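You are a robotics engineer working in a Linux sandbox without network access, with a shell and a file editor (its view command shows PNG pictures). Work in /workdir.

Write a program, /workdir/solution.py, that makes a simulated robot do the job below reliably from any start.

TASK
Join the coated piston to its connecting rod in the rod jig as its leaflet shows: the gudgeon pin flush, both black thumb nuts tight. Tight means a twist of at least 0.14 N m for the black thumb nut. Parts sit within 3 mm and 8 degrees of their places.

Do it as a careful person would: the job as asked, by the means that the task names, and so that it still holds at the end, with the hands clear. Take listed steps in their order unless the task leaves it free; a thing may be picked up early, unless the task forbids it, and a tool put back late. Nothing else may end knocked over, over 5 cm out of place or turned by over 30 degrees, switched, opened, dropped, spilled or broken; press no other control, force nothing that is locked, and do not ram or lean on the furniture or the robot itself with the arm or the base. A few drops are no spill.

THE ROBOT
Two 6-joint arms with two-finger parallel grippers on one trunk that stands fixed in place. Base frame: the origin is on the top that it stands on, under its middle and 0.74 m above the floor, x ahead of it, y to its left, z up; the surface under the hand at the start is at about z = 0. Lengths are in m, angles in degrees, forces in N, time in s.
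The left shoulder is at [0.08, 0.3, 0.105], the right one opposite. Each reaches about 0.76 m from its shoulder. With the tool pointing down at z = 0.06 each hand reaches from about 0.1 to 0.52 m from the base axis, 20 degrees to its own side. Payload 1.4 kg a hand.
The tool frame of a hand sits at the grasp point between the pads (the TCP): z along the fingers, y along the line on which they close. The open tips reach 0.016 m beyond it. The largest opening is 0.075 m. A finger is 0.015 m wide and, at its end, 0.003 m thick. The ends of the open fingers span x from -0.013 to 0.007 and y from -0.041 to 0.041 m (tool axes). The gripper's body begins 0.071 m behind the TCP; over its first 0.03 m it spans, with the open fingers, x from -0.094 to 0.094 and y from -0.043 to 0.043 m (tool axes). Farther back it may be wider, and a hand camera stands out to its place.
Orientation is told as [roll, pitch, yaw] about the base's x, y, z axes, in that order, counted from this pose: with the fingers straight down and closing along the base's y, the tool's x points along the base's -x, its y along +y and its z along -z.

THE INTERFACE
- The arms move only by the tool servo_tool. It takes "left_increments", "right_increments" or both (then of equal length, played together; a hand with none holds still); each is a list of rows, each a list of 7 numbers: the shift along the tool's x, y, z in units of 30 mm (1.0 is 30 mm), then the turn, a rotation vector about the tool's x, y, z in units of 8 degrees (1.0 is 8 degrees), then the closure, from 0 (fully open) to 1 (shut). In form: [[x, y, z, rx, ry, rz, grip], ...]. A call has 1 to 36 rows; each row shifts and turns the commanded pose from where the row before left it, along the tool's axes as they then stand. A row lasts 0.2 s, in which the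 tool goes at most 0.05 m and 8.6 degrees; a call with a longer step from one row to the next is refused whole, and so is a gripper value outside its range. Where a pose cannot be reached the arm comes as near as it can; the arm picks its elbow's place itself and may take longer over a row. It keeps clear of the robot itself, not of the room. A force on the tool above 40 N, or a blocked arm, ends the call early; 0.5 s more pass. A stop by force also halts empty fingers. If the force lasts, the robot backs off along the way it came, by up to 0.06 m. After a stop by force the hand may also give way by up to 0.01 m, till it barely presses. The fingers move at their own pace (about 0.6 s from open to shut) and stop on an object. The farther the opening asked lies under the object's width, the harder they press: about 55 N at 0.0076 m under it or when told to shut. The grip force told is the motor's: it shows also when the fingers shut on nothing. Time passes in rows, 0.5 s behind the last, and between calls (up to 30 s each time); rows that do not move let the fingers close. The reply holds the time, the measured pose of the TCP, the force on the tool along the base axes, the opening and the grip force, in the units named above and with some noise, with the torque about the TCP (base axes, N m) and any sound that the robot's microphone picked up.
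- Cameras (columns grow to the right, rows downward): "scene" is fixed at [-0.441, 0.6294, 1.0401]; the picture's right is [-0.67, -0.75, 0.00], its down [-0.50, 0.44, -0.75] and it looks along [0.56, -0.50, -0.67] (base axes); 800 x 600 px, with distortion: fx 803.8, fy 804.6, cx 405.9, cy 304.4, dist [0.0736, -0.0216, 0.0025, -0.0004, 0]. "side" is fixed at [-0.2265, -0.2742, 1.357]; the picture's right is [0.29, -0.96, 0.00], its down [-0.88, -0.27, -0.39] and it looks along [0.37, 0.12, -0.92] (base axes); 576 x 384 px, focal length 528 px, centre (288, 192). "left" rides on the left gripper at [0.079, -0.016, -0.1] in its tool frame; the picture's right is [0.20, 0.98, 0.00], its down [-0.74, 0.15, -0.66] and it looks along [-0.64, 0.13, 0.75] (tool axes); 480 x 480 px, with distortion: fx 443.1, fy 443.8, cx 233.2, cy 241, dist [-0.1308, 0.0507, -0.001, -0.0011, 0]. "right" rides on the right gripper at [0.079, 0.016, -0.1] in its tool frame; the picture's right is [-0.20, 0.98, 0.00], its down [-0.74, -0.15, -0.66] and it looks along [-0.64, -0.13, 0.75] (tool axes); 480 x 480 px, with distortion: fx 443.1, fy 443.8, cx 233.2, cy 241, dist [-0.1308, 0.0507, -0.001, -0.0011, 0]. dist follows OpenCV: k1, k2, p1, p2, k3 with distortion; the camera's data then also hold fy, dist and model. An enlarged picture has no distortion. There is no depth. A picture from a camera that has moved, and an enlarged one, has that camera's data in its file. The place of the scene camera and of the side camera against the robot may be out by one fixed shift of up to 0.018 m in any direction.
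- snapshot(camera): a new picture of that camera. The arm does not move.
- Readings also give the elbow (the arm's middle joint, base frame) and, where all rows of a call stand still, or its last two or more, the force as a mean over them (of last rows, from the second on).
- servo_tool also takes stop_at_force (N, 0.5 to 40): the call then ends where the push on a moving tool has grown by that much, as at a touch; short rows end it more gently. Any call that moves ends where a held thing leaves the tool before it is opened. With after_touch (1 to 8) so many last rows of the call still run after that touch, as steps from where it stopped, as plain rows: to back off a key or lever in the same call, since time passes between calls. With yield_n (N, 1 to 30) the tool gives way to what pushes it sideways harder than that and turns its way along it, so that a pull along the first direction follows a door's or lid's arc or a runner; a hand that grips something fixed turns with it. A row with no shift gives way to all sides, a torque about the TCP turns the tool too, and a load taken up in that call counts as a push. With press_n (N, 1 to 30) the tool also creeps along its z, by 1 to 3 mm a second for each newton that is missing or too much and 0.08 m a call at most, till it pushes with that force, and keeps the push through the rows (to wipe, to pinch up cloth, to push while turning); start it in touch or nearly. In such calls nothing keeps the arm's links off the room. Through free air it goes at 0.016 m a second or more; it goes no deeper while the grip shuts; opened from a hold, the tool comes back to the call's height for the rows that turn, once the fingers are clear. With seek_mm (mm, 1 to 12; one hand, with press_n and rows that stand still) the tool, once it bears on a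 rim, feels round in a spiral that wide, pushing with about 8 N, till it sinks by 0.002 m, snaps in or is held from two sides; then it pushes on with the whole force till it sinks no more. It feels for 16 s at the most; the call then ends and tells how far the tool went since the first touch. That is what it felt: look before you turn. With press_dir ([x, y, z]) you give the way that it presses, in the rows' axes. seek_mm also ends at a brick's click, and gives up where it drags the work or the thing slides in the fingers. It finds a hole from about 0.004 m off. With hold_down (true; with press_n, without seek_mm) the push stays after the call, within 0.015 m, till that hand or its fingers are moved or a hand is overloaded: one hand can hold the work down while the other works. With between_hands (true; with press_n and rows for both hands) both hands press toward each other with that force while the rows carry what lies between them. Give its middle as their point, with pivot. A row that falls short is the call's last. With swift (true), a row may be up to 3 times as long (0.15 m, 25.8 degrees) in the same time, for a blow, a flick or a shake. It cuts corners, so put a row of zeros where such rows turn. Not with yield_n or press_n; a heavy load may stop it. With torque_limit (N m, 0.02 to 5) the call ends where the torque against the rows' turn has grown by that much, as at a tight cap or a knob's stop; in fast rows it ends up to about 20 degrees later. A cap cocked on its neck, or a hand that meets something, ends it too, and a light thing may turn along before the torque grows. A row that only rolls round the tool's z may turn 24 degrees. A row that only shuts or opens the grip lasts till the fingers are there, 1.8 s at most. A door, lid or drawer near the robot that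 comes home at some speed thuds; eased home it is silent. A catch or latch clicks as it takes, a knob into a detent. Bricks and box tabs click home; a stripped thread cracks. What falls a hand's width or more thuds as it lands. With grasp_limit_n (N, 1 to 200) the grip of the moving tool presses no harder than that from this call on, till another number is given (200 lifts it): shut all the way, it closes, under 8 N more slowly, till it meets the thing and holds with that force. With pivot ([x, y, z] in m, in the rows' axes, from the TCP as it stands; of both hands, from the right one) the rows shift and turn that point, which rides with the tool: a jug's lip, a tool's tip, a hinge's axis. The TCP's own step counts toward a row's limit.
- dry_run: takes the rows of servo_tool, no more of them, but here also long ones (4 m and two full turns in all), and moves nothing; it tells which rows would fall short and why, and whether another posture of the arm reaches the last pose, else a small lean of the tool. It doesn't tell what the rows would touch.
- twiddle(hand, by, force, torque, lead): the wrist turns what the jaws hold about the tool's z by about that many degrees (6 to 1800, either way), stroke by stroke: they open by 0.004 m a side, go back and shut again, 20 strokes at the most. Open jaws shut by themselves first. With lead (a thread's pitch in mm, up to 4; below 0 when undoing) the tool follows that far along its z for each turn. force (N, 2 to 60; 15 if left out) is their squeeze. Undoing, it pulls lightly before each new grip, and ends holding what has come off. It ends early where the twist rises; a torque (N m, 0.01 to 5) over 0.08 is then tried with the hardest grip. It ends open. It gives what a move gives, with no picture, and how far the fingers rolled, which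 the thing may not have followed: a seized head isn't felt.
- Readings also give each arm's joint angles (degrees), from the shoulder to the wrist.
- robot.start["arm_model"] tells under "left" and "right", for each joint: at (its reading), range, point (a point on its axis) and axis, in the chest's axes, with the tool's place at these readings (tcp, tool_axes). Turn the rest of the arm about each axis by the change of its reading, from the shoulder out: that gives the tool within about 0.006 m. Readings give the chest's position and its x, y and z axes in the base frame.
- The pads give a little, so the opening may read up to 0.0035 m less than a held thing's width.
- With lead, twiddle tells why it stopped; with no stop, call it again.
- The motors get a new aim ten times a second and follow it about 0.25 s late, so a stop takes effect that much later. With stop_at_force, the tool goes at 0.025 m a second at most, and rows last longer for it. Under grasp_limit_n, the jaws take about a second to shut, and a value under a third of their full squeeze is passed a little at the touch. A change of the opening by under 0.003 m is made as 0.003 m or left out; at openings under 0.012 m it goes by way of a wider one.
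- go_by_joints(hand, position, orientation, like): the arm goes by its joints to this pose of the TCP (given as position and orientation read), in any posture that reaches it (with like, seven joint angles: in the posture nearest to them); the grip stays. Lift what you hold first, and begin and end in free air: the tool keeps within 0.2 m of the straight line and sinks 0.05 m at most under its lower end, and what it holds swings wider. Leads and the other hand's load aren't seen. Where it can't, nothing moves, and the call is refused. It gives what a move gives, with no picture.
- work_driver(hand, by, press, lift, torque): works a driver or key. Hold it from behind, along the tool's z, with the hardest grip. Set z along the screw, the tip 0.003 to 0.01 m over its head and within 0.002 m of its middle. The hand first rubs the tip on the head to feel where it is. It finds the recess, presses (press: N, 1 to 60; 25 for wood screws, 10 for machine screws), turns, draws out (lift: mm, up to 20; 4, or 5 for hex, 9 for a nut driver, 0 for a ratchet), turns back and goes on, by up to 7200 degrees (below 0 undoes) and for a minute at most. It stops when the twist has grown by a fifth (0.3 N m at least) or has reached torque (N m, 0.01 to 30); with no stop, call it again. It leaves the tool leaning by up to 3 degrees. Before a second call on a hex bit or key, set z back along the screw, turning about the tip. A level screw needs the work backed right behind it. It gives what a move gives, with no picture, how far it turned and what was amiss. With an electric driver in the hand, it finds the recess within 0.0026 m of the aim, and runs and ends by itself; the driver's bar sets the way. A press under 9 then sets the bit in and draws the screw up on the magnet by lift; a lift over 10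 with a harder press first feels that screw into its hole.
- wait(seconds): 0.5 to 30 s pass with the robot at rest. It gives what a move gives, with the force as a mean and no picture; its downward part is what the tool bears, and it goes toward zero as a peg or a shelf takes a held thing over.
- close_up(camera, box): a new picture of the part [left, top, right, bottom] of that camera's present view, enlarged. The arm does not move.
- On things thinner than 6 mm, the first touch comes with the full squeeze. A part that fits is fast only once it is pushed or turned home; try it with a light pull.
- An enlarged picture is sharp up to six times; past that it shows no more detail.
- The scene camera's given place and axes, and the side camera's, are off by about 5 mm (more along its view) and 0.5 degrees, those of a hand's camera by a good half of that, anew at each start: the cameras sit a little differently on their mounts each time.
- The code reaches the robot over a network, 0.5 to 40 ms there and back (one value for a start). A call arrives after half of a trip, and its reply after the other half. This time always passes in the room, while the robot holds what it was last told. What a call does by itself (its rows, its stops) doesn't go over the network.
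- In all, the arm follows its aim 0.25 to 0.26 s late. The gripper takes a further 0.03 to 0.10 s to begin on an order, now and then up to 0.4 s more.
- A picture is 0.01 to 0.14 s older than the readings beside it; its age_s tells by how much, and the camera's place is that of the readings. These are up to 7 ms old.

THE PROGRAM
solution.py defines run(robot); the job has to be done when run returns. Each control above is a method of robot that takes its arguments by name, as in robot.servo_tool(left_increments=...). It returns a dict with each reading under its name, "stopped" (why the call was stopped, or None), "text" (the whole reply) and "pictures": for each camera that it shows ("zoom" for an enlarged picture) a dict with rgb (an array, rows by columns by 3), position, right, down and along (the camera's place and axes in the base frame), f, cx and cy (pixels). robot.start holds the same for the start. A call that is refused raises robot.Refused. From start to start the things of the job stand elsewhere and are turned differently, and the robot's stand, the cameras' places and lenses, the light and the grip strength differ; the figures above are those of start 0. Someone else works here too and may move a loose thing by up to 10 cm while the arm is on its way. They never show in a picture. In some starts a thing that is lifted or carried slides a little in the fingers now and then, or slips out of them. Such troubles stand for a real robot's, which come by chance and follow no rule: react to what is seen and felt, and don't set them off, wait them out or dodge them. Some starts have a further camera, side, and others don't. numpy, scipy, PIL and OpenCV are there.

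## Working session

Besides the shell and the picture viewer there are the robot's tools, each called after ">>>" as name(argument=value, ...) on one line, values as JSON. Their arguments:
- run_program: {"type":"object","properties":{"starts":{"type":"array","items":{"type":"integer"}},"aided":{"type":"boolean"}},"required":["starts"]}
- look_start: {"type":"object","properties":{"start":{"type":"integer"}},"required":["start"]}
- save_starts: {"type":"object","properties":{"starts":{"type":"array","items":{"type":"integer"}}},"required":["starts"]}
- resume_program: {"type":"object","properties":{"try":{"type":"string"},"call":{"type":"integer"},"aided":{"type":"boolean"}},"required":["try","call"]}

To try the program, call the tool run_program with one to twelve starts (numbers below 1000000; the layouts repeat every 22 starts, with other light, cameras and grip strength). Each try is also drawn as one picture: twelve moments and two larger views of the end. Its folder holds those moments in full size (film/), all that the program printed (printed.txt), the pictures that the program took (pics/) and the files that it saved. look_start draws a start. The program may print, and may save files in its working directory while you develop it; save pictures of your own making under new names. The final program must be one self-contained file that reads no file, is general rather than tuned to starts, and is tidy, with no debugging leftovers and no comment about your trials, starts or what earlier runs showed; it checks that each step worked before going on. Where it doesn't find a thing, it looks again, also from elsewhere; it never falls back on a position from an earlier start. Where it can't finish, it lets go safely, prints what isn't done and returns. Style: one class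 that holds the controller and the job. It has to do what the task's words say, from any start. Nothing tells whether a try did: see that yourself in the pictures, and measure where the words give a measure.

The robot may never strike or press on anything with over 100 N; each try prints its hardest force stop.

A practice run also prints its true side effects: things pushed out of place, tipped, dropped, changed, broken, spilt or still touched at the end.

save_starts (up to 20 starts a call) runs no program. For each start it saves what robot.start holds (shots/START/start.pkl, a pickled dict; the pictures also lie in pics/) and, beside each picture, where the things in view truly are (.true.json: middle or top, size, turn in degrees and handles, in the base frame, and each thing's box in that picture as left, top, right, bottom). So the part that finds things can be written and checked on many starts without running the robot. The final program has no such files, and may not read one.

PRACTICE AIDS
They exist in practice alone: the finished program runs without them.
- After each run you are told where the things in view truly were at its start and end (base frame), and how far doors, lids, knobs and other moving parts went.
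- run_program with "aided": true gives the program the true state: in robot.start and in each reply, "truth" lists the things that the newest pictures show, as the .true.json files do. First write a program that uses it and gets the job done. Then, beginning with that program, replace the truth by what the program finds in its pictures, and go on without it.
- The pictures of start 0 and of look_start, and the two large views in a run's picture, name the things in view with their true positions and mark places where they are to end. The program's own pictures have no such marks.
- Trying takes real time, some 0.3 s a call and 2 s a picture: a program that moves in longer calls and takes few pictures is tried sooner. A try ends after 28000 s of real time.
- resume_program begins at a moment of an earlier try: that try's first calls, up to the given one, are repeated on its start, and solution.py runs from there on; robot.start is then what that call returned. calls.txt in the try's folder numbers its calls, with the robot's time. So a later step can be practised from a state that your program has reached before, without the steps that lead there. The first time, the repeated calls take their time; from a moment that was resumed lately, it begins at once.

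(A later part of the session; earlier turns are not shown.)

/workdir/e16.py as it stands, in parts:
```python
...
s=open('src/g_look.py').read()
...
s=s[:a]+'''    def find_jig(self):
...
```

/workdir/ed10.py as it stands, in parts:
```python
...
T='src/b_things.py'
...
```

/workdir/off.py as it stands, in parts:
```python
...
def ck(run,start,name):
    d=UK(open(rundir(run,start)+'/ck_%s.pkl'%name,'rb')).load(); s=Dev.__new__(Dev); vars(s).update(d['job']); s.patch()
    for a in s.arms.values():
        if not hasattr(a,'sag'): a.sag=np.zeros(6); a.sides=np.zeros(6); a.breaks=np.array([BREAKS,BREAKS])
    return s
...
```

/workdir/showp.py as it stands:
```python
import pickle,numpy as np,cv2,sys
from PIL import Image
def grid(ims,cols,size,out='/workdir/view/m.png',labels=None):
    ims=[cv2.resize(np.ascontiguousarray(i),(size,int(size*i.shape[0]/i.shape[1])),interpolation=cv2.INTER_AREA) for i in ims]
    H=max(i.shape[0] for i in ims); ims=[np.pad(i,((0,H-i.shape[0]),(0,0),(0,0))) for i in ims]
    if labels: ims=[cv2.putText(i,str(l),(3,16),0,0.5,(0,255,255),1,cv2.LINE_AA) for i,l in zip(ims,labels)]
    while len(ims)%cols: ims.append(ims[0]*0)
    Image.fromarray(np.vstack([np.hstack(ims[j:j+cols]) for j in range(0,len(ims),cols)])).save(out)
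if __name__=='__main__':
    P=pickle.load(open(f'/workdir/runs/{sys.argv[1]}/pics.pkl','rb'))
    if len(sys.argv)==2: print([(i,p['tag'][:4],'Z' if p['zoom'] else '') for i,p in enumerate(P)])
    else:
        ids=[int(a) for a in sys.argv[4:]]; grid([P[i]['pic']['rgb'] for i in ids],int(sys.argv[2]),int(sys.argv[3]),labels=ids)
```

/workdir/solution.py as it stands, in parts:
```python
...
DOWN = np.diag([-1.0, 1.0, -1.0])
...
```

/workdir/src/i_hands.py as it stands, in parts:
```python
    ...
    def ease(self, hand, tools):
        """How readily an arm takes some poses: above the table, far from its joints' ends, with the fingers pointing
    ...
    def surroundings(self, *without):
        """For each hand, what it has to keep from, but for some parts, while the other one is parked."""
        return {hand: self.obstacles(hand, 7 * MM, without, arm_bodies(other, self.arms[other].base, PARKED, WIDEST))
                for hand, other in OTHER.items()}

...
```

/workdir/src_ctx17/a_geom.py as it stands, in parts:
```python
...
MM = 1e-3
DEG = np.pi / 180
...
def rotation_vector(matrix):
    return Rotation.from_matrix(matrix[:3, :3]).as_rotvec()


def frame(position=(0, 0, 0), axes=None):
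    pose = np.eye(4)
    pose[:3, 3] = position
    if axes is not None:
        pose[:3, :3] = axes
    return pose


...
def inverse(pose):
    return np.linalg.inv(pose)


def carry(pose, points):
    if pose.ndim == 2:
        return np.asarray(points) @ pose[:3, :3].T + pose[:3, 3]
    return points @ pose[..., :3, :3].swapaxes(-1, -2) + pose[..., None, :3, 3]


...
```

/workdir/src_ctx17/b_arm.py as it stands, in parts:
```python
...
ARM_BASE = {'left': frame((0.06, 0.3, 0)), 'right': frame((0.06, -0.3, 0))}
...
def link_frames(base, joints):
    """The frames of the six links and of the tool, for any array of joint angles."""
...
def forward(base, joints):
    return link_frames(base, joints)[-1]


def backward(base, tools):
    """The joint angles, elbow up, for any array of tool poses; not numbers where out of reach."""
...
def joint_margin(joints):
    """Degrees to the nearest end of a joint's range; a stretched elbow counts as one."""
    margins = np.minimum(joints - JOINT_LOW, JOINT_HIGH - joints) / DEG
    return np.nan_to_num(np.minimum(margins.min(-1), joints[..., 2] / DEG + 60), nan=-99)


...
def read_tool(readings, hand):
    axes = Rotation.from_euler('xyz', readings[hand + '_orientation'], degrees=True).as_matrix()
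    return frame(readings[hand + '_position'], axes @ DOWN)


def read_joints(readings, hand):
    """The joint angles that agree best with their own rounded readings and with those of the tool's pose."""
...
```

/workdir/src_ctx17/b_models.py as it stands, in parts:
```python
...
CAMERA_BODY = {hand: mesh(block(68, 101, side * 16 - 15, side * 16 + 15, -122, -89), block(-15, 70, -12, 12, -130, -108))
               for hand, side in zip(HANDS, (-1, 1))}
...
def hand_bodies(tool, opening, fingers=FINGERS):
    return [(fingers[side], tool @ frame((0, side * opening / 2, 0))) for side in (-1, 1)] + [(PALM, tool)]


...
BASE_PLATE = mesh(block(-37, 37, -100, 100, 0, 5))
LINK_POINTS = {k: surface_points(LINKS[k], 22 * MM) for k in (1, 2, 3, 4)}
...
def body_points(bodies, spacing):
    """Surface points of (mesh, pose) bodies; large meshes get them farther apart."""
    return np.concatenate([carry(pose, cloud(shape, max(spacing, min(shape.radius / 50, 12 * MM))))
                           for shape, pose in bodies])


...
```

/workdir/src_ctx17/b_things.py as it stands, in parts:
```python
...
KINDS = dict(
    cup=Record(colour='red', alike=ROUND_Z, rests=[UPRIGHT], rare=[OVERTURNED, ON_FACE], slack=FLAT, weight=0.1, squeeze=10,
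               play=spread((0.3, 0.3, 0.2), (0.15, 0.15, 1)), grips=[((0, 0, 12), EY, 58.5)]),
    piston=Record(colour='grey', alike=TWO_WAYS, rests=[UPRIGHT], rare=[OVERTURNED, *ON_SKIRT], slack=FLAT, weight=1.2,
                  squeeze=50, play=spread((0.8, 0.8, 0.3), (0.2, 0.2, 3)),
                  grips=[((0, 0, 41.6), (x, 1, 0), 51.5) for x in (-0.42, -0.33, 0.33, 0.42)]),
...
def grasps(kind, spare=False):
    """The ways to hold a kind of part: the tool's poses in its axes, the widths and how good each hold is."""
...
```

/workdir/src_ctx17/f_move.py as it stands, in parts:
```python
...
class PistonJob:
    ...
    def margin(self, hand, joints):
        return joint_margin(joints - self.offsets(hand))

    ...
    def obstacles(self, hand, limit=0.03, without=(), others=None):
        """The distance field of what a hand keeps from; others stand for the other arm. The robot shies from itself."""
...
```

```bash
cd /workdir && cp -r src src_ctx18 && sed -n 245,300p runs/050_start538961/log.txt | cut -c1-260; cat t151.py
```

```text
PICK pin gudgeon pin right 17.6 at [ 421.57 -326.54    8.26] tilts [5, 29] tcp [-5.35 18.    9.27] z [ 0.5   0.   -0.87] x [ 0. -1. -0.] way [0. 1. 0.] cpu 105
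  grip right 26.0 -> 25.5 0.1
  #165 r   pin 55/232 2.9
  settle True 2 2.6 -> [ 0.66 -0.28  0.44 |-0.40 -0.26  0.10] F [1.1, 0.4, 1.0]
  #166 r   jig 66/50 1.4 pin 57/227 2.0
  settle True 6 2.5 -> [-0.74 -0.36  0.32 |-0.30 -0.11 -0.07] F [2.2, -0.7, -0.6]
  #167 r   jig 69/57 0.7 pin 65/225 3.1
  settle True 11 1.7 -> [ 0.35 -0.28 -0.12 |-0.03  0.13  0.04] F [2.1, -0.8, 0.6]
  settle True 0 0.5 -> [ 0.35 -0.28 -0.11 |-0.03  0.13  0.04] F [2.1, -0.8, 0.6]
  grip right 0.0 -> 15.1 34.1
  #168 r   jig 65/141 1.9 pin 70/207 4.1
  #169 r [ 0.03 61.62 -0.26 |-1.68  0.62 -0.93]  jig 75/276 1.8 pin 63/165 2.6
  bearings #170 l True  jig 64/446 3.5 
 watcher True az 60 el 13 d 320
  #171 r [ 0.98 62.05 -0.46 |-1.50  0.55 -0.94]  jig 75/270 0.1 pin 64/173 0.3
  #172 l [ 0.78 61.74 -0.34 |-0.32  0.06 -0.24]  jig 60/591 1.8 cup 68/121 2.4 pis 67/396 1.4 rod 67/200 1.8 pin 69/142 4.9
  #173 r [ 0.72 56.33  0.66 |-0.22 -0.24 -0.15]  jig 69/235 0.4 pin 63/75 0.8
  #174 l [ 0.86 56.42  0.47 |-0.15 -0.25 -0.21]  jig 58/624 0.2 cup 69/123 2.9 pis 66/450 0.3 rod 63/240 0.4 pin 64/154 1.2
  settle True 1 3.8 -> [-0.43  1.23 -0.24 | 0.68 -0.22  0.78] F [-1.5, 0.3, -1.3]
  #175 r [-0.23 50.95  0.76 |-0.81  0.01 -0.91]  jig 56/277 1.8 pin 65/53 1.3
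  #176 l [ 0.06 51.15  0.40 |-0.77 -0.14 -0.84]  jig 60/606 0.2 cup 66/110 0.5 pis 64/460 0.2 rod 64/244 0.1 pin 63/161 1.1
  bearings #177 l True  jig 67/516 5.0 
 watcher True az 46 el 30 d 305
  #178 r [ 0.78 51.43  0.60 |-0.74 -0.21 -0.88]  jig 57/316 0.6 rod 49/51 1.4 pin 66/54 0.5
  #179 l [ 0.59 51.35  0.65 |-0.60 -0.14 -0.90]  jig 53/566 1.3 cup 66/167 2.7 pis 72/444 0.6 rod 62/92 1.3 pin 51/150 5.4
 thread piston 48.20000000000001
  settle True 6 2.0 -> [ 0.04  0.30  0.20 | 0.42 -1.16  0.04] F [-0.8, -0.6, 0.0]
  #180 r [ 0.94 49.09 -0.96 |-0.55  1.64  0.44]  jig 49/328 1.5 !rod 39/95 1.9 pin 69/32 2.3
  #181 l [ 0.73 49.03 -0.78 |-0.61  1.70  0.57]  jig 55/572 0.5 cup 70/126 4.2 pis 70/440 0.3 rod 59/95 2.6 pin 60/50 14.9
  settle True 6 1.6 -> [-0.33  0.10  0.23 |-0.19 -1.86 -0.35] F [0.3, 2.1, -1.4]
  #182 r [-0.17 50.70 -0.09 | 0.30  1.79  0.33]  jig 51/308 0.9 rod 41/86 4.4 pin 69/47 1.1
  #183 l [-0.18 50.71 -0.11 | 0.33  1.79  0.38]  jig 53/558 0.4 cup 65/169 0.4 pis 70/451 0.2 rod 59/92 0.3 pin 66/52 2.0
  settle True 1 5.0 -> [-0.25  0.38  0.28 |-0.06 -2.13  0.44] F [-0.2, 0.4, -0.2]
  #184 r [ 0.17 45.17 -0.27 | 0.05  2.08 -0.55]  jig 54/329 0.3 rod 43/175 1.2
  #185 l [ 0.18 45.17 -0.28 | 0.13  2.09 -0.57]  jig 50/617 0.2 cup 65/168 0.7 pis 69/451 0.1 rod 63/132 0.5 pin 56/38 4.6
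 through
  settle True 2 4.2 -> [ 0.16 -0.75  0.16 | 0.28 -2.28  0.97] F [1.2, 1.2, -0.5]
  #186 r [ 0.05 41.95 -0.17 |-0.18  2.25 -1.03]  jig 53/364 0.3 !rod 38/211 1.2
  #187 l [ 0.16 42.00 -0.14 |-0.15  2.24 -1.28]  jig 49/575 0.3 cup 65/172 0.5 pis 71/457 0.2 rod 66/158 1.0 pin 58/32 1.3
  settle True 2 4.2 -> [ 0.05 -0.55 -0.23 | 0.44 -3.06  0.56] F [0.0, 1.9, -0.4]
  #188 r [ 0.12 39.35 -0.07 |-0.40  3.04 -0.47]  jig 51/434 0.7 rod 42/329 1.3
  #189 l [ 0.33 39.33  0.06 |-0.41  3.07 -0.57]  jig 53/602 0.2 cup 65/171 0.4 pis 69/487 0.4 rod 65/179 0.4 pin 58/28 1.2
  settle True 1 4.3 -> [-0.10  0.05  0.28 | 0.90 -3.63  0.75] F [-0.1, 1.4, -1.5]
  #190 r [-0.03 34.50  0.00 |-0.91  3.60 -0.77]  jig 52/491 0.7 pis 58/89 1.2 rod 47/477 0.7
  #191 l [-0.12 34.47  0.04 |-0.80  3.54 -0.75]  jig 55/558 0.1 cup 67/171 0.2 pis 68/494 0.3 rod 62/228 0.3 pin 47/16 8.1
  settle True 2 4.4 -> [-0.05 -0.65 -0.05 | 0.76 -4.30  0.50] F [0.3, 1.9, -1.0]
  #192 r [ 0.07 31.33 -0.03 |-0.72  4.28 -0.67]  jig 56/496 0.2 pis 64/140 0.3 rod 45/572 0.4
  #193 l [ 0.03 31.34 -0.02 |-0.72  4.29 -0.57]  jig 57/542 0.1 cup 66/172 0.2 pis 70/509 0.1 rod 63/255 0.6
  settle True 2 4.6 -> [ 0.22 -0.64  0.66 | 0.38 -5.43  0.30] F [1.4, 0.1, -1.7]
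  #194 r [ 0.14 27.87 -0.40 |-0.28  5.23 -0.66]  jig 55/498 0.4 pis 65/219 0.4 rod 41/662 0.6
  #195 l [ 0.18 27.90 -0.48 |-0.28  5.25 -0.71]  jig 58/529 0.4 cup 66/173 0.7 pis 70/519 0.1 rod 64/279 0.5
  settle True 3 4.9 -> [ 0.19 -0.25  0.70 | 0.56 -5.97  0.57] F [-1.9, 0.5, -1.8]
  #196 r [ 0.09 24.10 -0.36 |-0.49  5.80 -0.83]  jig 55/518 0.2 pis 63/331 0.5 rod 45/694 0.8
  #197 l [ 0.15 24.06 -0.42 |-0.47  5.85 -0.94]  jig 61/497 0.1 cup 66/175 0.8 pis 71/500 0.2 rod 66/302 1.0
  settle True 3 5.1 -> [ 0.63 -0.13  0.04 | 0.24 -7.15  0.20] F [1.5, 1.0, -1.6]
  #198 r [-0.09 20.17  0.06 |-0.11  7.26 -0.87]  jig 57/563 0.4 cup 65/45 2.7 pis 60/481 0.6 rod 45/699 1.2
import glob,re,os,numpy as np
rows=[]
for d in sorted(glob.glob('runs/04[2-9]_start*')+glob.glob('runs/050_start*')):
    if not os.path.exists(d+'/log.txt'): continue
    L=open(d+'/log.txt').read().split('\n'); on=False; prev=None
    for l in L:
        if l.startswith(' thread piston 48'): on=True; prev=None
        if l.startswith('TROUBLE') or l.startswith('  grip'): on=False
        if not on: continue
        m=re.match(r'  #(\d+) (\w) \[(.*)\|(.*)\]',l)
        if not m: prev=None; continue
        v=np.array([float(x) for x in re.findall(r'-?\d+\.\d+',m[3]+' '+m[4])])
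        p=re.search(r' (!?)pin(\*?) (\d+)/(\d+) ([\d.]+)',l)
        if prev is not None and abs(v[1])<46.5:
            rows.append((d[5:],int(m[1]),int(p[4]) if p else 0,bool(p and p[2]),bool(p and p[1]),v-prev,abs(v[1])))
        prev=v
for lo,hi in((0,1),(1,40),(40,60),(60,80),(80,120),(120,999)):
    R=[r for r in rows if lo<=r[2]<hi]; D=np.array([r[5] for r in R])
    print(lo,hi,len(R),'star',sum(r[3] for r in R),'miss',sum(r[4] for r in R),'rms',np.sqrt((D**2).mean(0)).round(2),'max',np.abs(D).max(0).round(1))
for r in rows:
    if np.abs(r[5][:3]).max()>1.7 or (r[3] and not r[4]): print(r[0],r[1],r[2],'*'*r[3],'!'*r[4],r[5].round(1),r[6])
```

```bash
cd /workdir && cat > t160.py <<'E'
from off import *
j=ck(50,538961,'upper_shell')
cap=[p for p in j.parts if p.kind=='cap'][0]
print(cap.pose[:3,3]/MM, rotation_vector(cap.pose)/DEG, j.arms['right'].base[:3,3]/MM, j.arms['right'].errors[:6]/DEG)
print(BASE_PLATE.points.min(0)/MM, BASE_PLATE.points.max(0)/MM)
sur=j.surroundings(cap)
hand='right'; arm=j.arms[hand]
holds=grasps('cap',True)
def terms(joints,obstacles,opening):
    close=True
    frames = link_frames(arm.base, np.nan_to_num(joints))
    bodies = hand_bodies(np.eye(4), opening) + [(CAMERA_BODY[hand], np.eye(4))]
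    links = np.concatenate([carry(frames[k], points) for k, points in LINK_POINTS.items()], axis=1)
    fine, coarse = body_points(bodies[:2], 3 * MM), body_points(bodies[:2], 4.5 * MM)
    groups = [(fine[fine[:, 2] > -8 * MM], 1), (coarse[coarse[:, 2] < -8 * MM], 1.6),(body_points(bodies[2:], 8 * MM), 2.5)]
    room = [np.linalg.norm(frames[4][:, :2, 3] - arm.base[:2, 3], axis=1) - 0.07]
    groups = [(carry(frames[-1], points), caution) for points, caution in groups]
    for points, caution in groups + [(links, 1 + 4 * close)]:
        room += [obstacles(points, caution).min(1), (points[..., 2].min(1) + close * 1.7 * MM) / caution]
    for link, length, radius in ((0, 0.14, 0.06), (1, 0.29, 0.055)):
        local = carry(inverse(frames[link]) @ frames[-1], body_points(bodies, 0.03))
        local[..., 2] -= np.clip(local[..., 2], 0, length)
        room.append(np.linalg.norm(local, axis=2).min(1) - radius)
    return np.array(room).T
np.set_printoptions(linewidth=200,precision=1,suppress=True)
for dx in (0,-3,-6):
  pose=frame((dx*MM,0,0))@cap.pose
  tools=(pose@KINDS['cap'].alike@holds.tools[:,None]).reshape(-1,4,4)
  e=j.ease(hand,tools); ok=np.isfinite(e)
  J=backward(arm.base,tools[ok]); T=terms(J,sur[hand],0.026)/MM
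  o=np.argsort(-T.min(1))[:6]
  print('dx',dx,ok.sum())
  for k in o: print(T[k],J[k]/DEG, j.margin(hand,J[k]).round(1), tools[ok][k][:3,2])
E
python t160.py
```

```text
[ 145.07 -310.15    0.28] [ 0.42 -0.35 73.84] [  47.24 -291.62   -1.03] [ 0.3  -0.25  0.32  0.55 -1.58  2.24]
[ -37. -100.    0.] [ 37. 100.   5.]
dx 0 753
[98.9  7.   8.6  7.  16.3  7.  22.3  6.4 16.1  8.6  4.9] [ 37.8 -10.9  54.3  62.6 -11.2 -34.5] 26.0 [-0.1 -0.3 -0.9]
[98.5  7.   7.2  7.  15.4  7.  21.8  6.3 15.8  8.5  4.8] [ 37.7 -10.8  54.6  62.2 -11.3 -34.6] 26.4 [-0.1 -0.3 -0.9]
[98.1  7.   5.8  7.  14.5  7.  21.2  6.1 15.5  8.5  4.7] [ 37.6 -10.7  54.9  61.8 -11.3 -34.7] 26.8 [-0.1 -0.3 -0.9]
[89.2  7.   5.6  7.  15.8  7.  24.8  6.3 17.   8.5  4.6] [ 35.2 -15.6  56.2  60.9  -8.9 -37.8] 27.7 [-0.1 -0.2 -1. ]
[100.8   7.    7.8   7.   15.7   7.   22.    6.6  15.9   8.8   4.5] [ 38.2 -10.3  54.   62.4 -11.1 -34. ] 26.2 [-0.1 -0.3 -0.9]
[100.4   7.    6.4   7.   14.9   7.   21.4   6.5  15.7   8.7   4.4] [ 38.1 -10.2  54.3  62.  -11.1 -34.1] 26.7 [-0.1 -0.3 -0.9]
dx -3 749
[96.6  7.   8.6  7.  16.3  7.  22.3  7.  16.1  5.6  2.4] [ 38.4 -11.4  54.7  62.9 -11.1 -33.9] 25.7 [-0.1 -0.3 -0.9]
[96.2  7.   7.2  7.  15.4  7.  21.8  6.8 15.8  5.6  2.3] [ 38.3 -11.3  55.   62.5 -11.1 -34. ] 26.1 [-0.1 -0.3 -0.9]
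[95.8  7.   5.8  7.  14.5  7.  21.2  6.7 15.5  5.6  2.2] [ 38.2 -11.2  55.3  62.1 -11.1 -34.1] 26.6 [-0.1 -0.3 -0.9]
[95.2  7.   3.9  7.  13.3  7.  20.4  6.6 15.2  5.5  2.1] [ 38.1 -11.1  55.7  61.5 -11.2 -34.2] 27.1 [-0.1 -0.3 -0.9]
[98.5  7.   7.8  7.  15.7  7.  22.   7.  16.   5.8  2. ] [ 38.9 -10.8  54.5  62.6 -10.9 -33.4] 26.0 [-0.1 -0.3 -0.9]
[86.7  7.   5.6  7.  15.8  7.  24.8  6.8 17.   5.6  2. ] [ 35.8 -16.3  56.6  61.2  -8.8 -37.2] 27.4 [-0.1 -0.2 -1. ]
dx -6 745
[104.7   7.    7.1   7.   11.9   7.   13.3   1.   11.7  13.5   3.3] [-73.7  -2.2  54.3  64.4  15.7  28.7] 24.2 [ 0.1  0.5 -0.9]
[102.5   7.    2.8   7.    9.2   7.   11.5   1.   10.9  11.7   3.5] [-73.3  -2.   55.3  63.   15.9  29.2] 25.6 [ 0.1  0.5 -0.9]
[120.2   7.    2.5   7.    5.6   7.    3.4   1.    7.   17.9  13.3] [-76.7   9.9  51.8  64.9  18.6  23.3] 23.7 [ 0.2  0.6 -0.8]
[104.    7.    5.8   7.   11.1   7.   12.8   0.9  11.5  13.    3.3] [-73.6  -2.1  54.6  64.   15.8  28.9] 24.6 [ 0.1  0.5 -0.9]
[105.2   7.    3.2   7.    9.5   7.   11.7   0.9  11.   14.    5.2] [-73.8  -1.4  54.7  63.3  15.7  28.6] 25.4 [ 0.1  0.5 -0.9]
[103.4   7.    4.5   7.   10.3   7.   12.2   0.9  11.2  12.4   3.3] [-73.5  -2.1  54.9  63.6  15.8  29. ] 25.0 [ 0.1  0.5 -0.9]
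```

```bash
cd /workdir && grep -l dry_run *.py | head; grep -rh "out of reach\|itself" runs/0[34]*/log.txt runs/0[34]*/printed.txt runs/00*/printed.txt 2>/dev/null | cut -c1-250 | sed 's/[0-9.]\+/N/g' | sort | uniq -c | sort -rn | head -20; cat src/b_models.py | sed -n 30,77p; cat build.sh
```

```text
     60   STOPPED right None ['right hand out of reach, approached as far as the arm can']
      1 right to [ N -N  N] [ -N -N  N] err mm [N N N ] [  N  -N -N ] F [-N, N, N] q [N, -N, N, N, N, N, N] None ['right hand out of reach, approached as far as the arm can'] []
      1 right to [ N  -N  N] [  N  -N   N] err mm [-N  N    N ] [-N  N  N] F [N, N, N] q [N, -N, N, N, N, N, -N] None ['right hand out of reach, approached as far as the arm can'] []
      1 right hand out of reach, approached as far as the arm can: row N (row N: joint N at its end (N is at the shoulder); short by N m and N degrees)
      1 dict_keys(['stopped', 'text', 'time_s', 'left_position', 'left_orientation', 'left_force', 'left_moment', 'left_grip_width', 'left_grasp_force', 'left_joint angles', 'left_elbow', 'right_position', 'right_orientation', 'right_force', 'right_moment', 
      1   STOPPED left None ['left hand out of reach, approached as far as the arm can']

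def hand_bodies(tool, opening, fingers=FINGERS):
    return [(fingers[side], tool @ frame((0, side * opening / 2, 0))) for side in (-1, 1)] + [(PALM, tool)]


def arm_bodies(hand, base, joints, opening):
    frames = link_frames(base, joints)
    return list(zip(LINKS, frames)) + [(CAMERA_BODY[hand], frames[-1])] + hand_bodies(frames[-1], opening)


MAST = mesh(tube(0, 52, 0, 65, sides=16), tube(0, 40, 65, 130, sides=12),
            hull([(x - 0.35 * z, y, z + 100) for x in (-25, 25) for y in (-25, 25) for z in (0, 600)]))
BASE_PLATE = mesh(block(-37, 37, -100, 100, 0, 5))
LINK_POINTS = {k: surface_points(LINKS[k], 22 * MM) for k in (1, 2, 3, 4)}
LINK_POINTS[1] = LINK_POINTS[1][LINK_POINTS[1][:, 2] > 0.06]


def cloud(shape, spacing):
    if spacing not in shape.clouds:
        shape.clouds[spacing] = surface_points(shape, spacing)
    return shape.clouds[spacing]


def body_points(bodies, spacing):
    """Surface points of (mesh, pose) bodies; large meshes get them farther apart."""
    return np.concatenate([carry(pose, cloud(shape, max(spacing, min(shape.radius / 50, 12 * MM))))
                           for shape, pose in bodies])


def distance_field(points, limit, margin=0.0):
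    """A function that tells how far any points are from a margin round these, divided by a caution, up to a limit."""
    tree = cKDTree(points, balanced_tree=False)

    @cache
    def cells_near(reach):
        low, near = points.min(0) - 2.5 * reach, np.zeros((np.ptp(points, axis=0) / reach).astype(int) + 6, bool)
        near[tuple(((points - low) / reach).astype(int).T)] = True
        return low, maximum_filter(near, 3)

    def distances(others, caution=1):
        reach = caution * limit + margin
        low, near = cells_near(reach)
        cells = np.moveaxis(((others - low) / reach).astype(int), -1, 0)
        close, found = near.ravel()[np.ravel_multi_index(cells, near.shape, mode='clip')], np.full(others.shape[:-1], reach)
        found[close] = np.minimum(tree.query(others[close], distance_upper_bound=reach)[0], reach)
        return (found - margin) / caution

    return distances
#!/bin/bash
# usage: build.sh [dev tail file]
cd /workdir
if [ -n "$1" ]; then T="devtail.py $1"; else T=src/z_run.py; fi
cat src/a_*.py src/b_arm.py src/b_models.py src/b_things.py src/c_vision.py src/c_find.py src/[d-y]_*.py $T > solution.py; python -c "import solution"
```

```bash
cd /workdir && cat > probe_self.py <<'E'
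def run(robot):
    rng=np.random.default_rng(1); hand='right'; base=ARM_BASE[hand]
    start=read_tool(robot.start,hand); q0=read_joints(robot.start,hand)
    N=40000
    r=rng.uniform(0.05,0.13,N); a=rng.uniform(-80,80,N)*DEG
    pos=np.c_[0.06+r*np.cos(a),-0.3+r*np.sin(a),rng.uniform(0.02,0.07,N)]
    tools=np.tile(np.eye(4),(N,1,1)); tools[:,:3,3]=pos
    tools[:,:3,:3]=Rotation.from_euler('ZYZ',np.c_[rng.uniform(-180,180,N),rng.uniform(0,30,N),rng.uniform(-180,180,N)],degrees=True).as_matrix()@DOWN
    J=backward(base,tools); ok=joint_margin(J)>8; J=J[ok]
    frames=link_frames(base,J)
    bodies = hand_bodies(np.eye(4), 0.075) + [(CAMERA_BODY[hand], np.eye(4))]
    room=[]
    for link, length, radius in ((0, 0.14, 0.06), (1, 0.29, 0.055)):
        local = carry(inverse(frames[link]) @ frames[-1], body_points(bodies, 0.03))
        local[..., 2] -= np.clip(local[..., 2], 0, length)
        room.append(np.linalg.norm(local, axis=2).min(1) - radius)
    room=np.array(room).T/MM
    for lo in range(10,-40,-5):
        idx=np.flatnonzero((room.min(1)<lo)&(room.min(1)>lo-5))[:8]
        for k in idx:
            path=forward(base,np.linspace(q0,J[k],13)); path[0]=start
            steps=inverse(path[:-1])@path[1:]
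            rows=[[*(s[:3,3]/.03).tolist(),*(rotation_vector(s)/DEG/8).tolist(),0.0] for s in steps]
            try:
                rep=robot.dry_run(right_increments=rows); txt=rep['text']
            except robot.Refused as e: txt='REFUSED '+str(e)
            print(room[k].round(1),(J[k]/DEG).round(0),txt.replace('\n',' | ')[:330])
E
cat src/a_*.py src/b_arm.py src/b_models.py probe_self.py > solution.py; python -c "import solution"; sed -n 1,30p src/b_models.py
```

```text
# A finger's sections in the tool's axes: z, back x, front x, inner y, outer y at the back, outer y at the front.
# Its end and its inner face touch a little farther out than they show.
SEEN_FINGER = [(15.3, -6.4, 4.2, 0.0, 3.0, 3.0), (2.3, -20.1, 4.9, 0.5, 3.9, 4.9), (-12.9, -32.3, 5.6, 1.1, 5.5, 6.9),
               (-38.0, -52.5, 6.7, 2.0, 12.8, 16.0), (-56.8, -70.0, 7.6, 2.7, 23.8, 23.8),
               (-63.9, -88.0, 7.9, 2.9, 23.8, 23.8)]
FINGER = [(16.0, -9.7, 5.3, 0.0, 3.0, 3.0),
          *((z, back, max(front, 5.3), 0.0, *outer) for z, back, front, _, *outer in SEEN_FINGER[1:])]


def finger(side, table):
    sections = [[(back, side * inner, z), (front, side * inner, z), (front, side * front_y, z), (back, side * back_y, z)]
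                for z, back, front, inner, back_y, front_y in table]
    return mesh(sweep(np.array(sections), [(0, 0), (1, 0), (1, 1), (0, 1)]))


FINGERS, SEEN_FINGERS = ({side: finger(side, table) for side in (-1, 1)} for table in (FINGER, SEEN_FINGER))
PALM = mesh(block(-94, 6, -42, 42, -84, -64), block(-94, -40, -25, 25, -102, -84))
CAMERA_BODY = {hand: mesh(block(68, 101, side * 16 - 15, side * 16 + 15, -122, -89), block(-15, 70, -12, 12, -130, -108))
               for hand, side in zip(HANDS, (-1, 1))}
TIP_CORNERS = np.array([(x, y, FINGER[0][0]) for x in FINGER[0][1:3] for y in (-10, 10)]) * MM
HAND_CORNERS = {hand: np.r_[PALM.points, CAMERA_BODY[hand].points, TIP_CORNERS] for hand in HANDS}
LINKS = [mesh(tube(0, 42, 0, 70, sides=12), block(-25, 55, -45, 45, 70, 140)),
         mesh(block(-30, 30, -42, 42, -30, 295)),
         mesh(prism([(-35, -30), (25, -35), (85, 35), (275, 35), (275, 88), (35, 88), (-35, 20)], -40, 40)),
         mesh(block(-30, 106, -33, 33, -33, 33), block(42, 106, -33, 33, 33, 85)),
         mesh(tube(0, 31, -30, 84, axis='x', sides=12))]
```

>>> run_program(starts=[538961])

```text
start 538961: the program ran to its end; ended at 1 s after 80 calls; force stops 0; side effects: none; picture: runs/051_start538961/film.png
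truly, at the start (base frame, m): 
truly, at the end (base frame, m): 
ase axes)
[-25.6 -32.3] [-55. -17.  45.  70.  11.  -8.] right hand would fall short: row 12 (row 12: the arm would meet the robot's body; short by 0.012 m and 2.0 degrees; no clear posture reaches the last pose from here; it does with the tool turned by [1.0, 15.0, 3.0] degrees about the base axes)
[-33.4 -28. ] [-60. -35.  60.  64.   2. -30.] right hand would fall short: row 10, 11, 12 (row 10: the arm would meet the robot's body; short by 0.015 m and 1.0 degrees; no clear posture reaches the last pose from here; it does with the tool turned by [29.0, 8.0, 1.0] degrees about the base axes)
[-21.7 -35.8] [ -13.  -38.   59.   70.   -3. -107.] right hand would fall short: row 11, 12 (row 11: the arm would meet the robot's body; short by 0.006 m and 2.0 degrees; no clear posture reaches the last pose from here; it does with the tool turned by [-2.0, 30.0, -1.0] degrees about the base axes)
[-37.3 -34.4] [-80. -35.  58.  65.   3.   8.] right hand would fall short: row 11, 12 (row 11: the arm would meet the robot's body; short by 0.022 m and 6.0 degrees; no clear posture reaches the last pose from here)
[-35.7 -32.9] [-47. -43.  62.  70.  12.  46.] right hand would fall short: row 11, 12 (row 11: the arm would meet the robot's body; short by 0.023 m and 8.0 degrees; no clear posture reaches the last pose from here)
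[-31.6 -39.9] [-41. -39.  54.  79.  19. -84.] right hand would fall short: row 11, 12 (row 11: the arm would meet the robot's body; short by 0.018 m and 3.0 degrees; no clear posture reaches the last pose from here)
[-35.1 -30.7] [-58. -31.  56.  73.   1.  11.] right hand would fall short: row 11, 12 (row 11: the arm would meet the robot's body; short by 0.021 m and 4.0 degrees; no clear posture reaches the last pose from here)
[-39.5 -22.5] [-43. -30.  64.  68.  27. -47.] right hand would fall short: row 10, 11, 12 (row 10: the arm would meet the robot's body; short by 0.027 m and 3.0 degrees; no clear posture reaches the last pose from here; it does with the tool turned by [20.0, 18.0, 14.0] degrees about the base axes)
[-38.6 -34. ] [-53. -50.  60.  66. -12.  19.] right hand would fall short: row 11, 12 (row 11: the arm would meet the robot's body; short by 0.024 m and 5.0 degrees; no clear posture reaches the last pose from here)
[-36.8 -28.6] [ 31. -45.  62.  65.   8. -33.] right hand would fall short: row 10, 11, 12 (row 10: the arm would meet the robot's body; short by 0.019 m and 4.0 degrees; no clear posture reaches the last pose from here)
```

```bash
cd /workdir && cut -c1-170 runs/051_start538961/printed.txt | sed "s/right hand would fall short/SHORT/; s/the arm would meet the robot's body/body/" | head -70
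```

```text
[6.1 9.9] [-61. -26.  49.  67.   5.  22.] every row is in reach
[23.1  9.9] [-77.  -4.  47.  68.  11.  31.] SHORT: row 12 (row 12: body; short by 0.011 m and 5.0 degrees; no clear p
[12.4  7.9] [-44. -10.  52.  63. -12.  34.] SHORT: row 12 (row 12: body; short by 0.02 m and 5.0 degrees; no clear po
[5.8 5.8] [ -2. -15.  50.  64.  -4.  25.] every row is in reach
[12.1  6.2] [ 22. -24.  51.  71. -21.  44.] every row is in reach
[22.6  7.7] [-41.   1.  41.  70.   6.  15.] every row is in reach
[13.   5.2] [ 40.  -5.  47.  63.  20. -46.] every row is in reach
[12.7  5.4] [ 40. -26.  50.  64.   4. -43.] every row is in reach
[12.   3.9] [-66.  -1.  47.  71. -13.  59.] SHORT: row 11, 12 (row 11: body; short by 0.017 m and 6.0 degrees; no cle
[11.5  0.5] [32. -0. 44. 66. 15. 10.] every row is in reach
[14.4  3.4] [-51. -16.  45.  79.  -0. -87.] every row is in reach
[8.2 4.5] [-1. -3. 43. 77.  6. 26.] every row is in reach
[0.1 3.5] [-51. -23.  52.  64.  10.  18.] every row is in reach
[4.6 5.4] [  2. -16.  52.  61.   6.  20.] every row is in reach
[3.6 1.5] [ 11. -11.  51.  66. -13.  31.] every row is in reach
[10.8  2.7] [ 28. -24.  57.  57.  -1. -46.] every row is in reach
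[ 6.2 -2.8] [ 23. -12.  46.  79.   3.  73.] every row is in reach
[ 7.2 -1.7] [ 22. -27.  58.  58.  -6. -50.] every row is in reach
[11.1 -3.1] [ 46. -21.  52.  64.  -3.  64.] SHORT: row 12 (row 12: body; short by 0.003 m and 0.0 degrees; no clear p
[10.2 -2.4] [-51. -15.  45.  74.  -5.  58.] every row is in reach
[ 9.  -1.3] [-58. -29.  49.  72.   9. -80.] SHORT: row 12 (row 12: body; short by 0.012 m and 1.0 degrees; no clear p
[-1.7  0.8] [-16. -36.  55.  59.   2.  22.] every row is in reach
[-2.2 -4.5] [-11.  -8.  52.  67. -11.  28.] every row is in reach
[ 5.5 -0. ] [-3. -7. 56. 66. 15. 82.] every row is in reach
[ 8.3 -5.3] [ 55. -21.  49.  70.   7.  34.] SHORT: row 12 (row 12: body; short by 0.024 m and 2.0 degrees; no clear p
[ 2.1 -7.3] [ 11. -28.  57.  64.  14.  57.] SHORT: row 12 (row 12: body; short by 0.013 m and 2.0 degrees; no clear p
[-3.2 -9.3] [-49. -25.  49.  71.   2. -38.] SHORT: row 12 (row 12: body; short by 0.005 m and 0.0 degrees; no clear p
[-4.1 -9.4] [ 13. -33.  60.  62.  12. -77.] SHORT: row 12 (row 12: body; short by 0.022 m and 7.0 degrees; no clear p
[ 1.  -8.6] [-91. -30.  50.  71.  -1.  67.] SHORT: row 12 (row 12: body; short by 0.015 m and 8.0 degrees; no clear p
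[ 7.4 -7.6] [ 18. -26.  52.  65.  -0.  52.] every row is in reach
[ 8.8 -6.1] [-22. -12.  47.  73.   3. -50.] every row is in reach
[-1.  -8.5] [100. -23.  58.  63.   1. -71.] SHORT: row 10, 11, 12 (row 10: body; short by 0.004 m and 2.0 degrees; no
[ -1.5 -11.9] [-90. -11.  45.  79.  -2.  53.] SHORT: row 12 (row 12: body; short by 0.013 m and 6.0 degrees; no clear
[ -0.3 -10.9] [ 14. -23.  48.  74.  -9.  55.] SHORT: row 12 (row 12: body; short by 0.005 m and 1.0 degrees; no clear
[ -6.8 -13.8] [ 22. -35.  60.  60.  -8.  53.] SHORT: row 12 (row 12: body; short by 0.02 m and 2.0 degrees; no clear 
[ -2.5 -13.4] [-25. -26.  50.  75.  -4.  33.] SHORT: row 12 (row 12: body; short by 0.01 m and 2.0 degrees; no clear 
[  0.9 -11.9] [-59. -27.  50.  70.   6. -61.] SHORT: row 12 (row 12: body; short by 0.012 m and 0.0 degrees; no clear
[  1.5 -10.1] [15. -8. 46. 76. -2. 53.] SHORT: row 12 (row 12: body; short by 0.007 m and 1.0 degrees; no clear postu
[ -5.5 -14.4] [ -5.  -7.  46.  65. -22.  25.] every row is in reach
[  2.6 -11.7] [ 58. -15.  52.  67.  -8.  51.] SHORT: row 12 (row 12: body; short by 0.005 m and 0.0 degrees; no clear
[ -1.7 -15.4] [ 50. -28.  51.  69. -11.  61.] SHORT: row 12 (row 12: body; short by 0.01 m and 1.0 degrees; no clear 
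[-12.9 -15.7] [-82. -12.  52.  74.  12. -42.] SHORT: row 11, 12 (row 11: body; short by 0.013 m and 2.0 degrees; no c
[-17.5 -17.9] [ 46. -54.  60.  62.  -6. -34.] SHORT: row 12 (row 12: body; short by 0.02 m and 6.0 degrees; no clear 
[ -8.5 -15.6] [ 10. -23.  51.  76.  -6.  28.] SHORT: row 12 (row 12: body; short by 0.012 m and 1.0 degrees; no clear
[ -5.4 -16. ] [ 57. -33.  52.  76.   3. -93.] SHORT: row 12 (row 12: body; short by 0.013 m and 7.0 degrees; no clear
[-16.4 -19.2] [ 87. -40.  62.  56. -19.  29.] SHORT: row 11, 12 (row 11: body; short by 0.005 m and 1.0 degrees; no c
[ -9.8 -16. ] [-39. -13.  46.  69.  14.   5.] every row is in reach
[-15.1 -15.3] [-20. -32.  59.  68. -16.  34.] SHORT: row 12 (row 12: body; short by 0.027 m and 5.0 degrees; no clear
[-11.8 -21.3] [-55. -31.  57.  67.   7.  59.] SHORT: row 11, 12 (row 11: body; short by 0.004 m and 1.0 degrees; no c
[ -9.3 -23.2] [ 38. -53.  57.  71. -10.  87.] SHORT: row 11, 12 (row 11: body; short by 0.008 m and 2.0 degrees; no c
[-17.2 -24.9] [-36. -33.  60.  67.   7.  21.] SHORT: row 12 (row 12: body; short by 0.025 m and 5.0 degrees; no clear
[-23.8 -21.9] [-15. -55.  63.  67. -16. -47.] SHORT: row 11, 12 (row 11: body; short by 0.027 m and 3.0 degrees; no c
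[-12.1 -23.6] [-33. -13.  48.  79.  -2.  55.] SHORT: row 12 (row 12: body; short by 0.022 m and 7.0 degrees; no clear
[ -7.9 -20.5] [-71. -25.  52.  75.   9.  98.] SHORT: row 12 (row 12: body; short by 0.013 m and 8.0 degrees; no clear
[-22.8 -22.6] [ 45.  -9.  54.  71.  -7. -29.] SHORT: row 12 (row 12: body; short by 0.024 m and 7.0 degrees; no clear
[-12.  -23.9] [-17. -36.  54.  71.  -6.  72.] SHORT: row 12 (row 12: body; short by 0.022 m and 7.0 degrees; no clear
[-26.8 -21.1] [ 12. -41.  54.  67.   6. -33.] SHORT: row 11, 12 (row 11: body; short by 0.007 m and 1.0 degrees; no c
[-18.5 -28.7] [-50. -43.  58.  74.  20. -96.] SHORT: row 11, 12 (row 11: body; short by 0.019 m and 4.0 degrees; no c
[-15.9 -26.3] [ -7. -41.  60.  69.   1. -97.] SHORT: row 11, 12 (row 11: body; short by 0.006 m and 2.0 degrees; no c
[-18.9 -29.2] [-93. -22.  50.  77.   2.  51.] SHORT: row 11, 12 (row 11: body; short by 0.004 m and 2.0 degrees; no c
[-20.9 -27.6] [-44. -44.  62.  70.   0.  89.] SHORT: row 11, 12 (row 11: body; short by 0.015 m and 7.0 degrees; no c
[-26.3 -25.7] [ 24. -32.  56.  63.  -4. -26.] SHORT: row 11, 12 (row 11: body; short by 0.021 m and 4.0 degrees; no c
[-16.3 -28.7] [ 38. -18.  53.  72.  -5. -37.] SHORT: row 11, 12 (row 11: body; short by 0.003 m and 1.0 degrees; no c
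[-26.5 -28. ] [ 29. -18.  52.  61.  16. -31.] SHORT: row 11, 12 (row 11: body; short by 0.008 m and 2.0 degrees; no c
[-32.  -25.4] [ 11. -30.  64.  67.  12.  95.] SHORT: row 11, 12 (row 11: body; short by 0.017 m and 5.0 degrees; no c
[-30.9 -24.8] [-19. -43.  57.  80. -29.  63.] SHORT: row 11, 12 (row 11: body; short by 0.006 m and 1.0 degrees; no c
[-26.2 -30.2] [ 75. -45.  54.  79. -10.  36.] SHORT: row 11, 12 (row 11: body; short by 0.012 m and 2.0 degrees; no c
[-24.6 -31.5] [ 20. -31.  53.  78.  12. -48.] SHORT: row 11, 12 (row 11: body; short by 0.013 m and 3.0 degrees; no c
[-33.8 -34.9] [ 64. -41.  63.  74. -25. 100.] SHORT: row 10, 11, 12 (row 10: body; short by 0.011 m and 2.0 degrees; 
[-32.4 -22.9] [ 44. -22.  63.  63. -14. -40.] SHORT: row 11, 12 (row 11: body; short by 0.019 m and 6.0 degrees; no c
```

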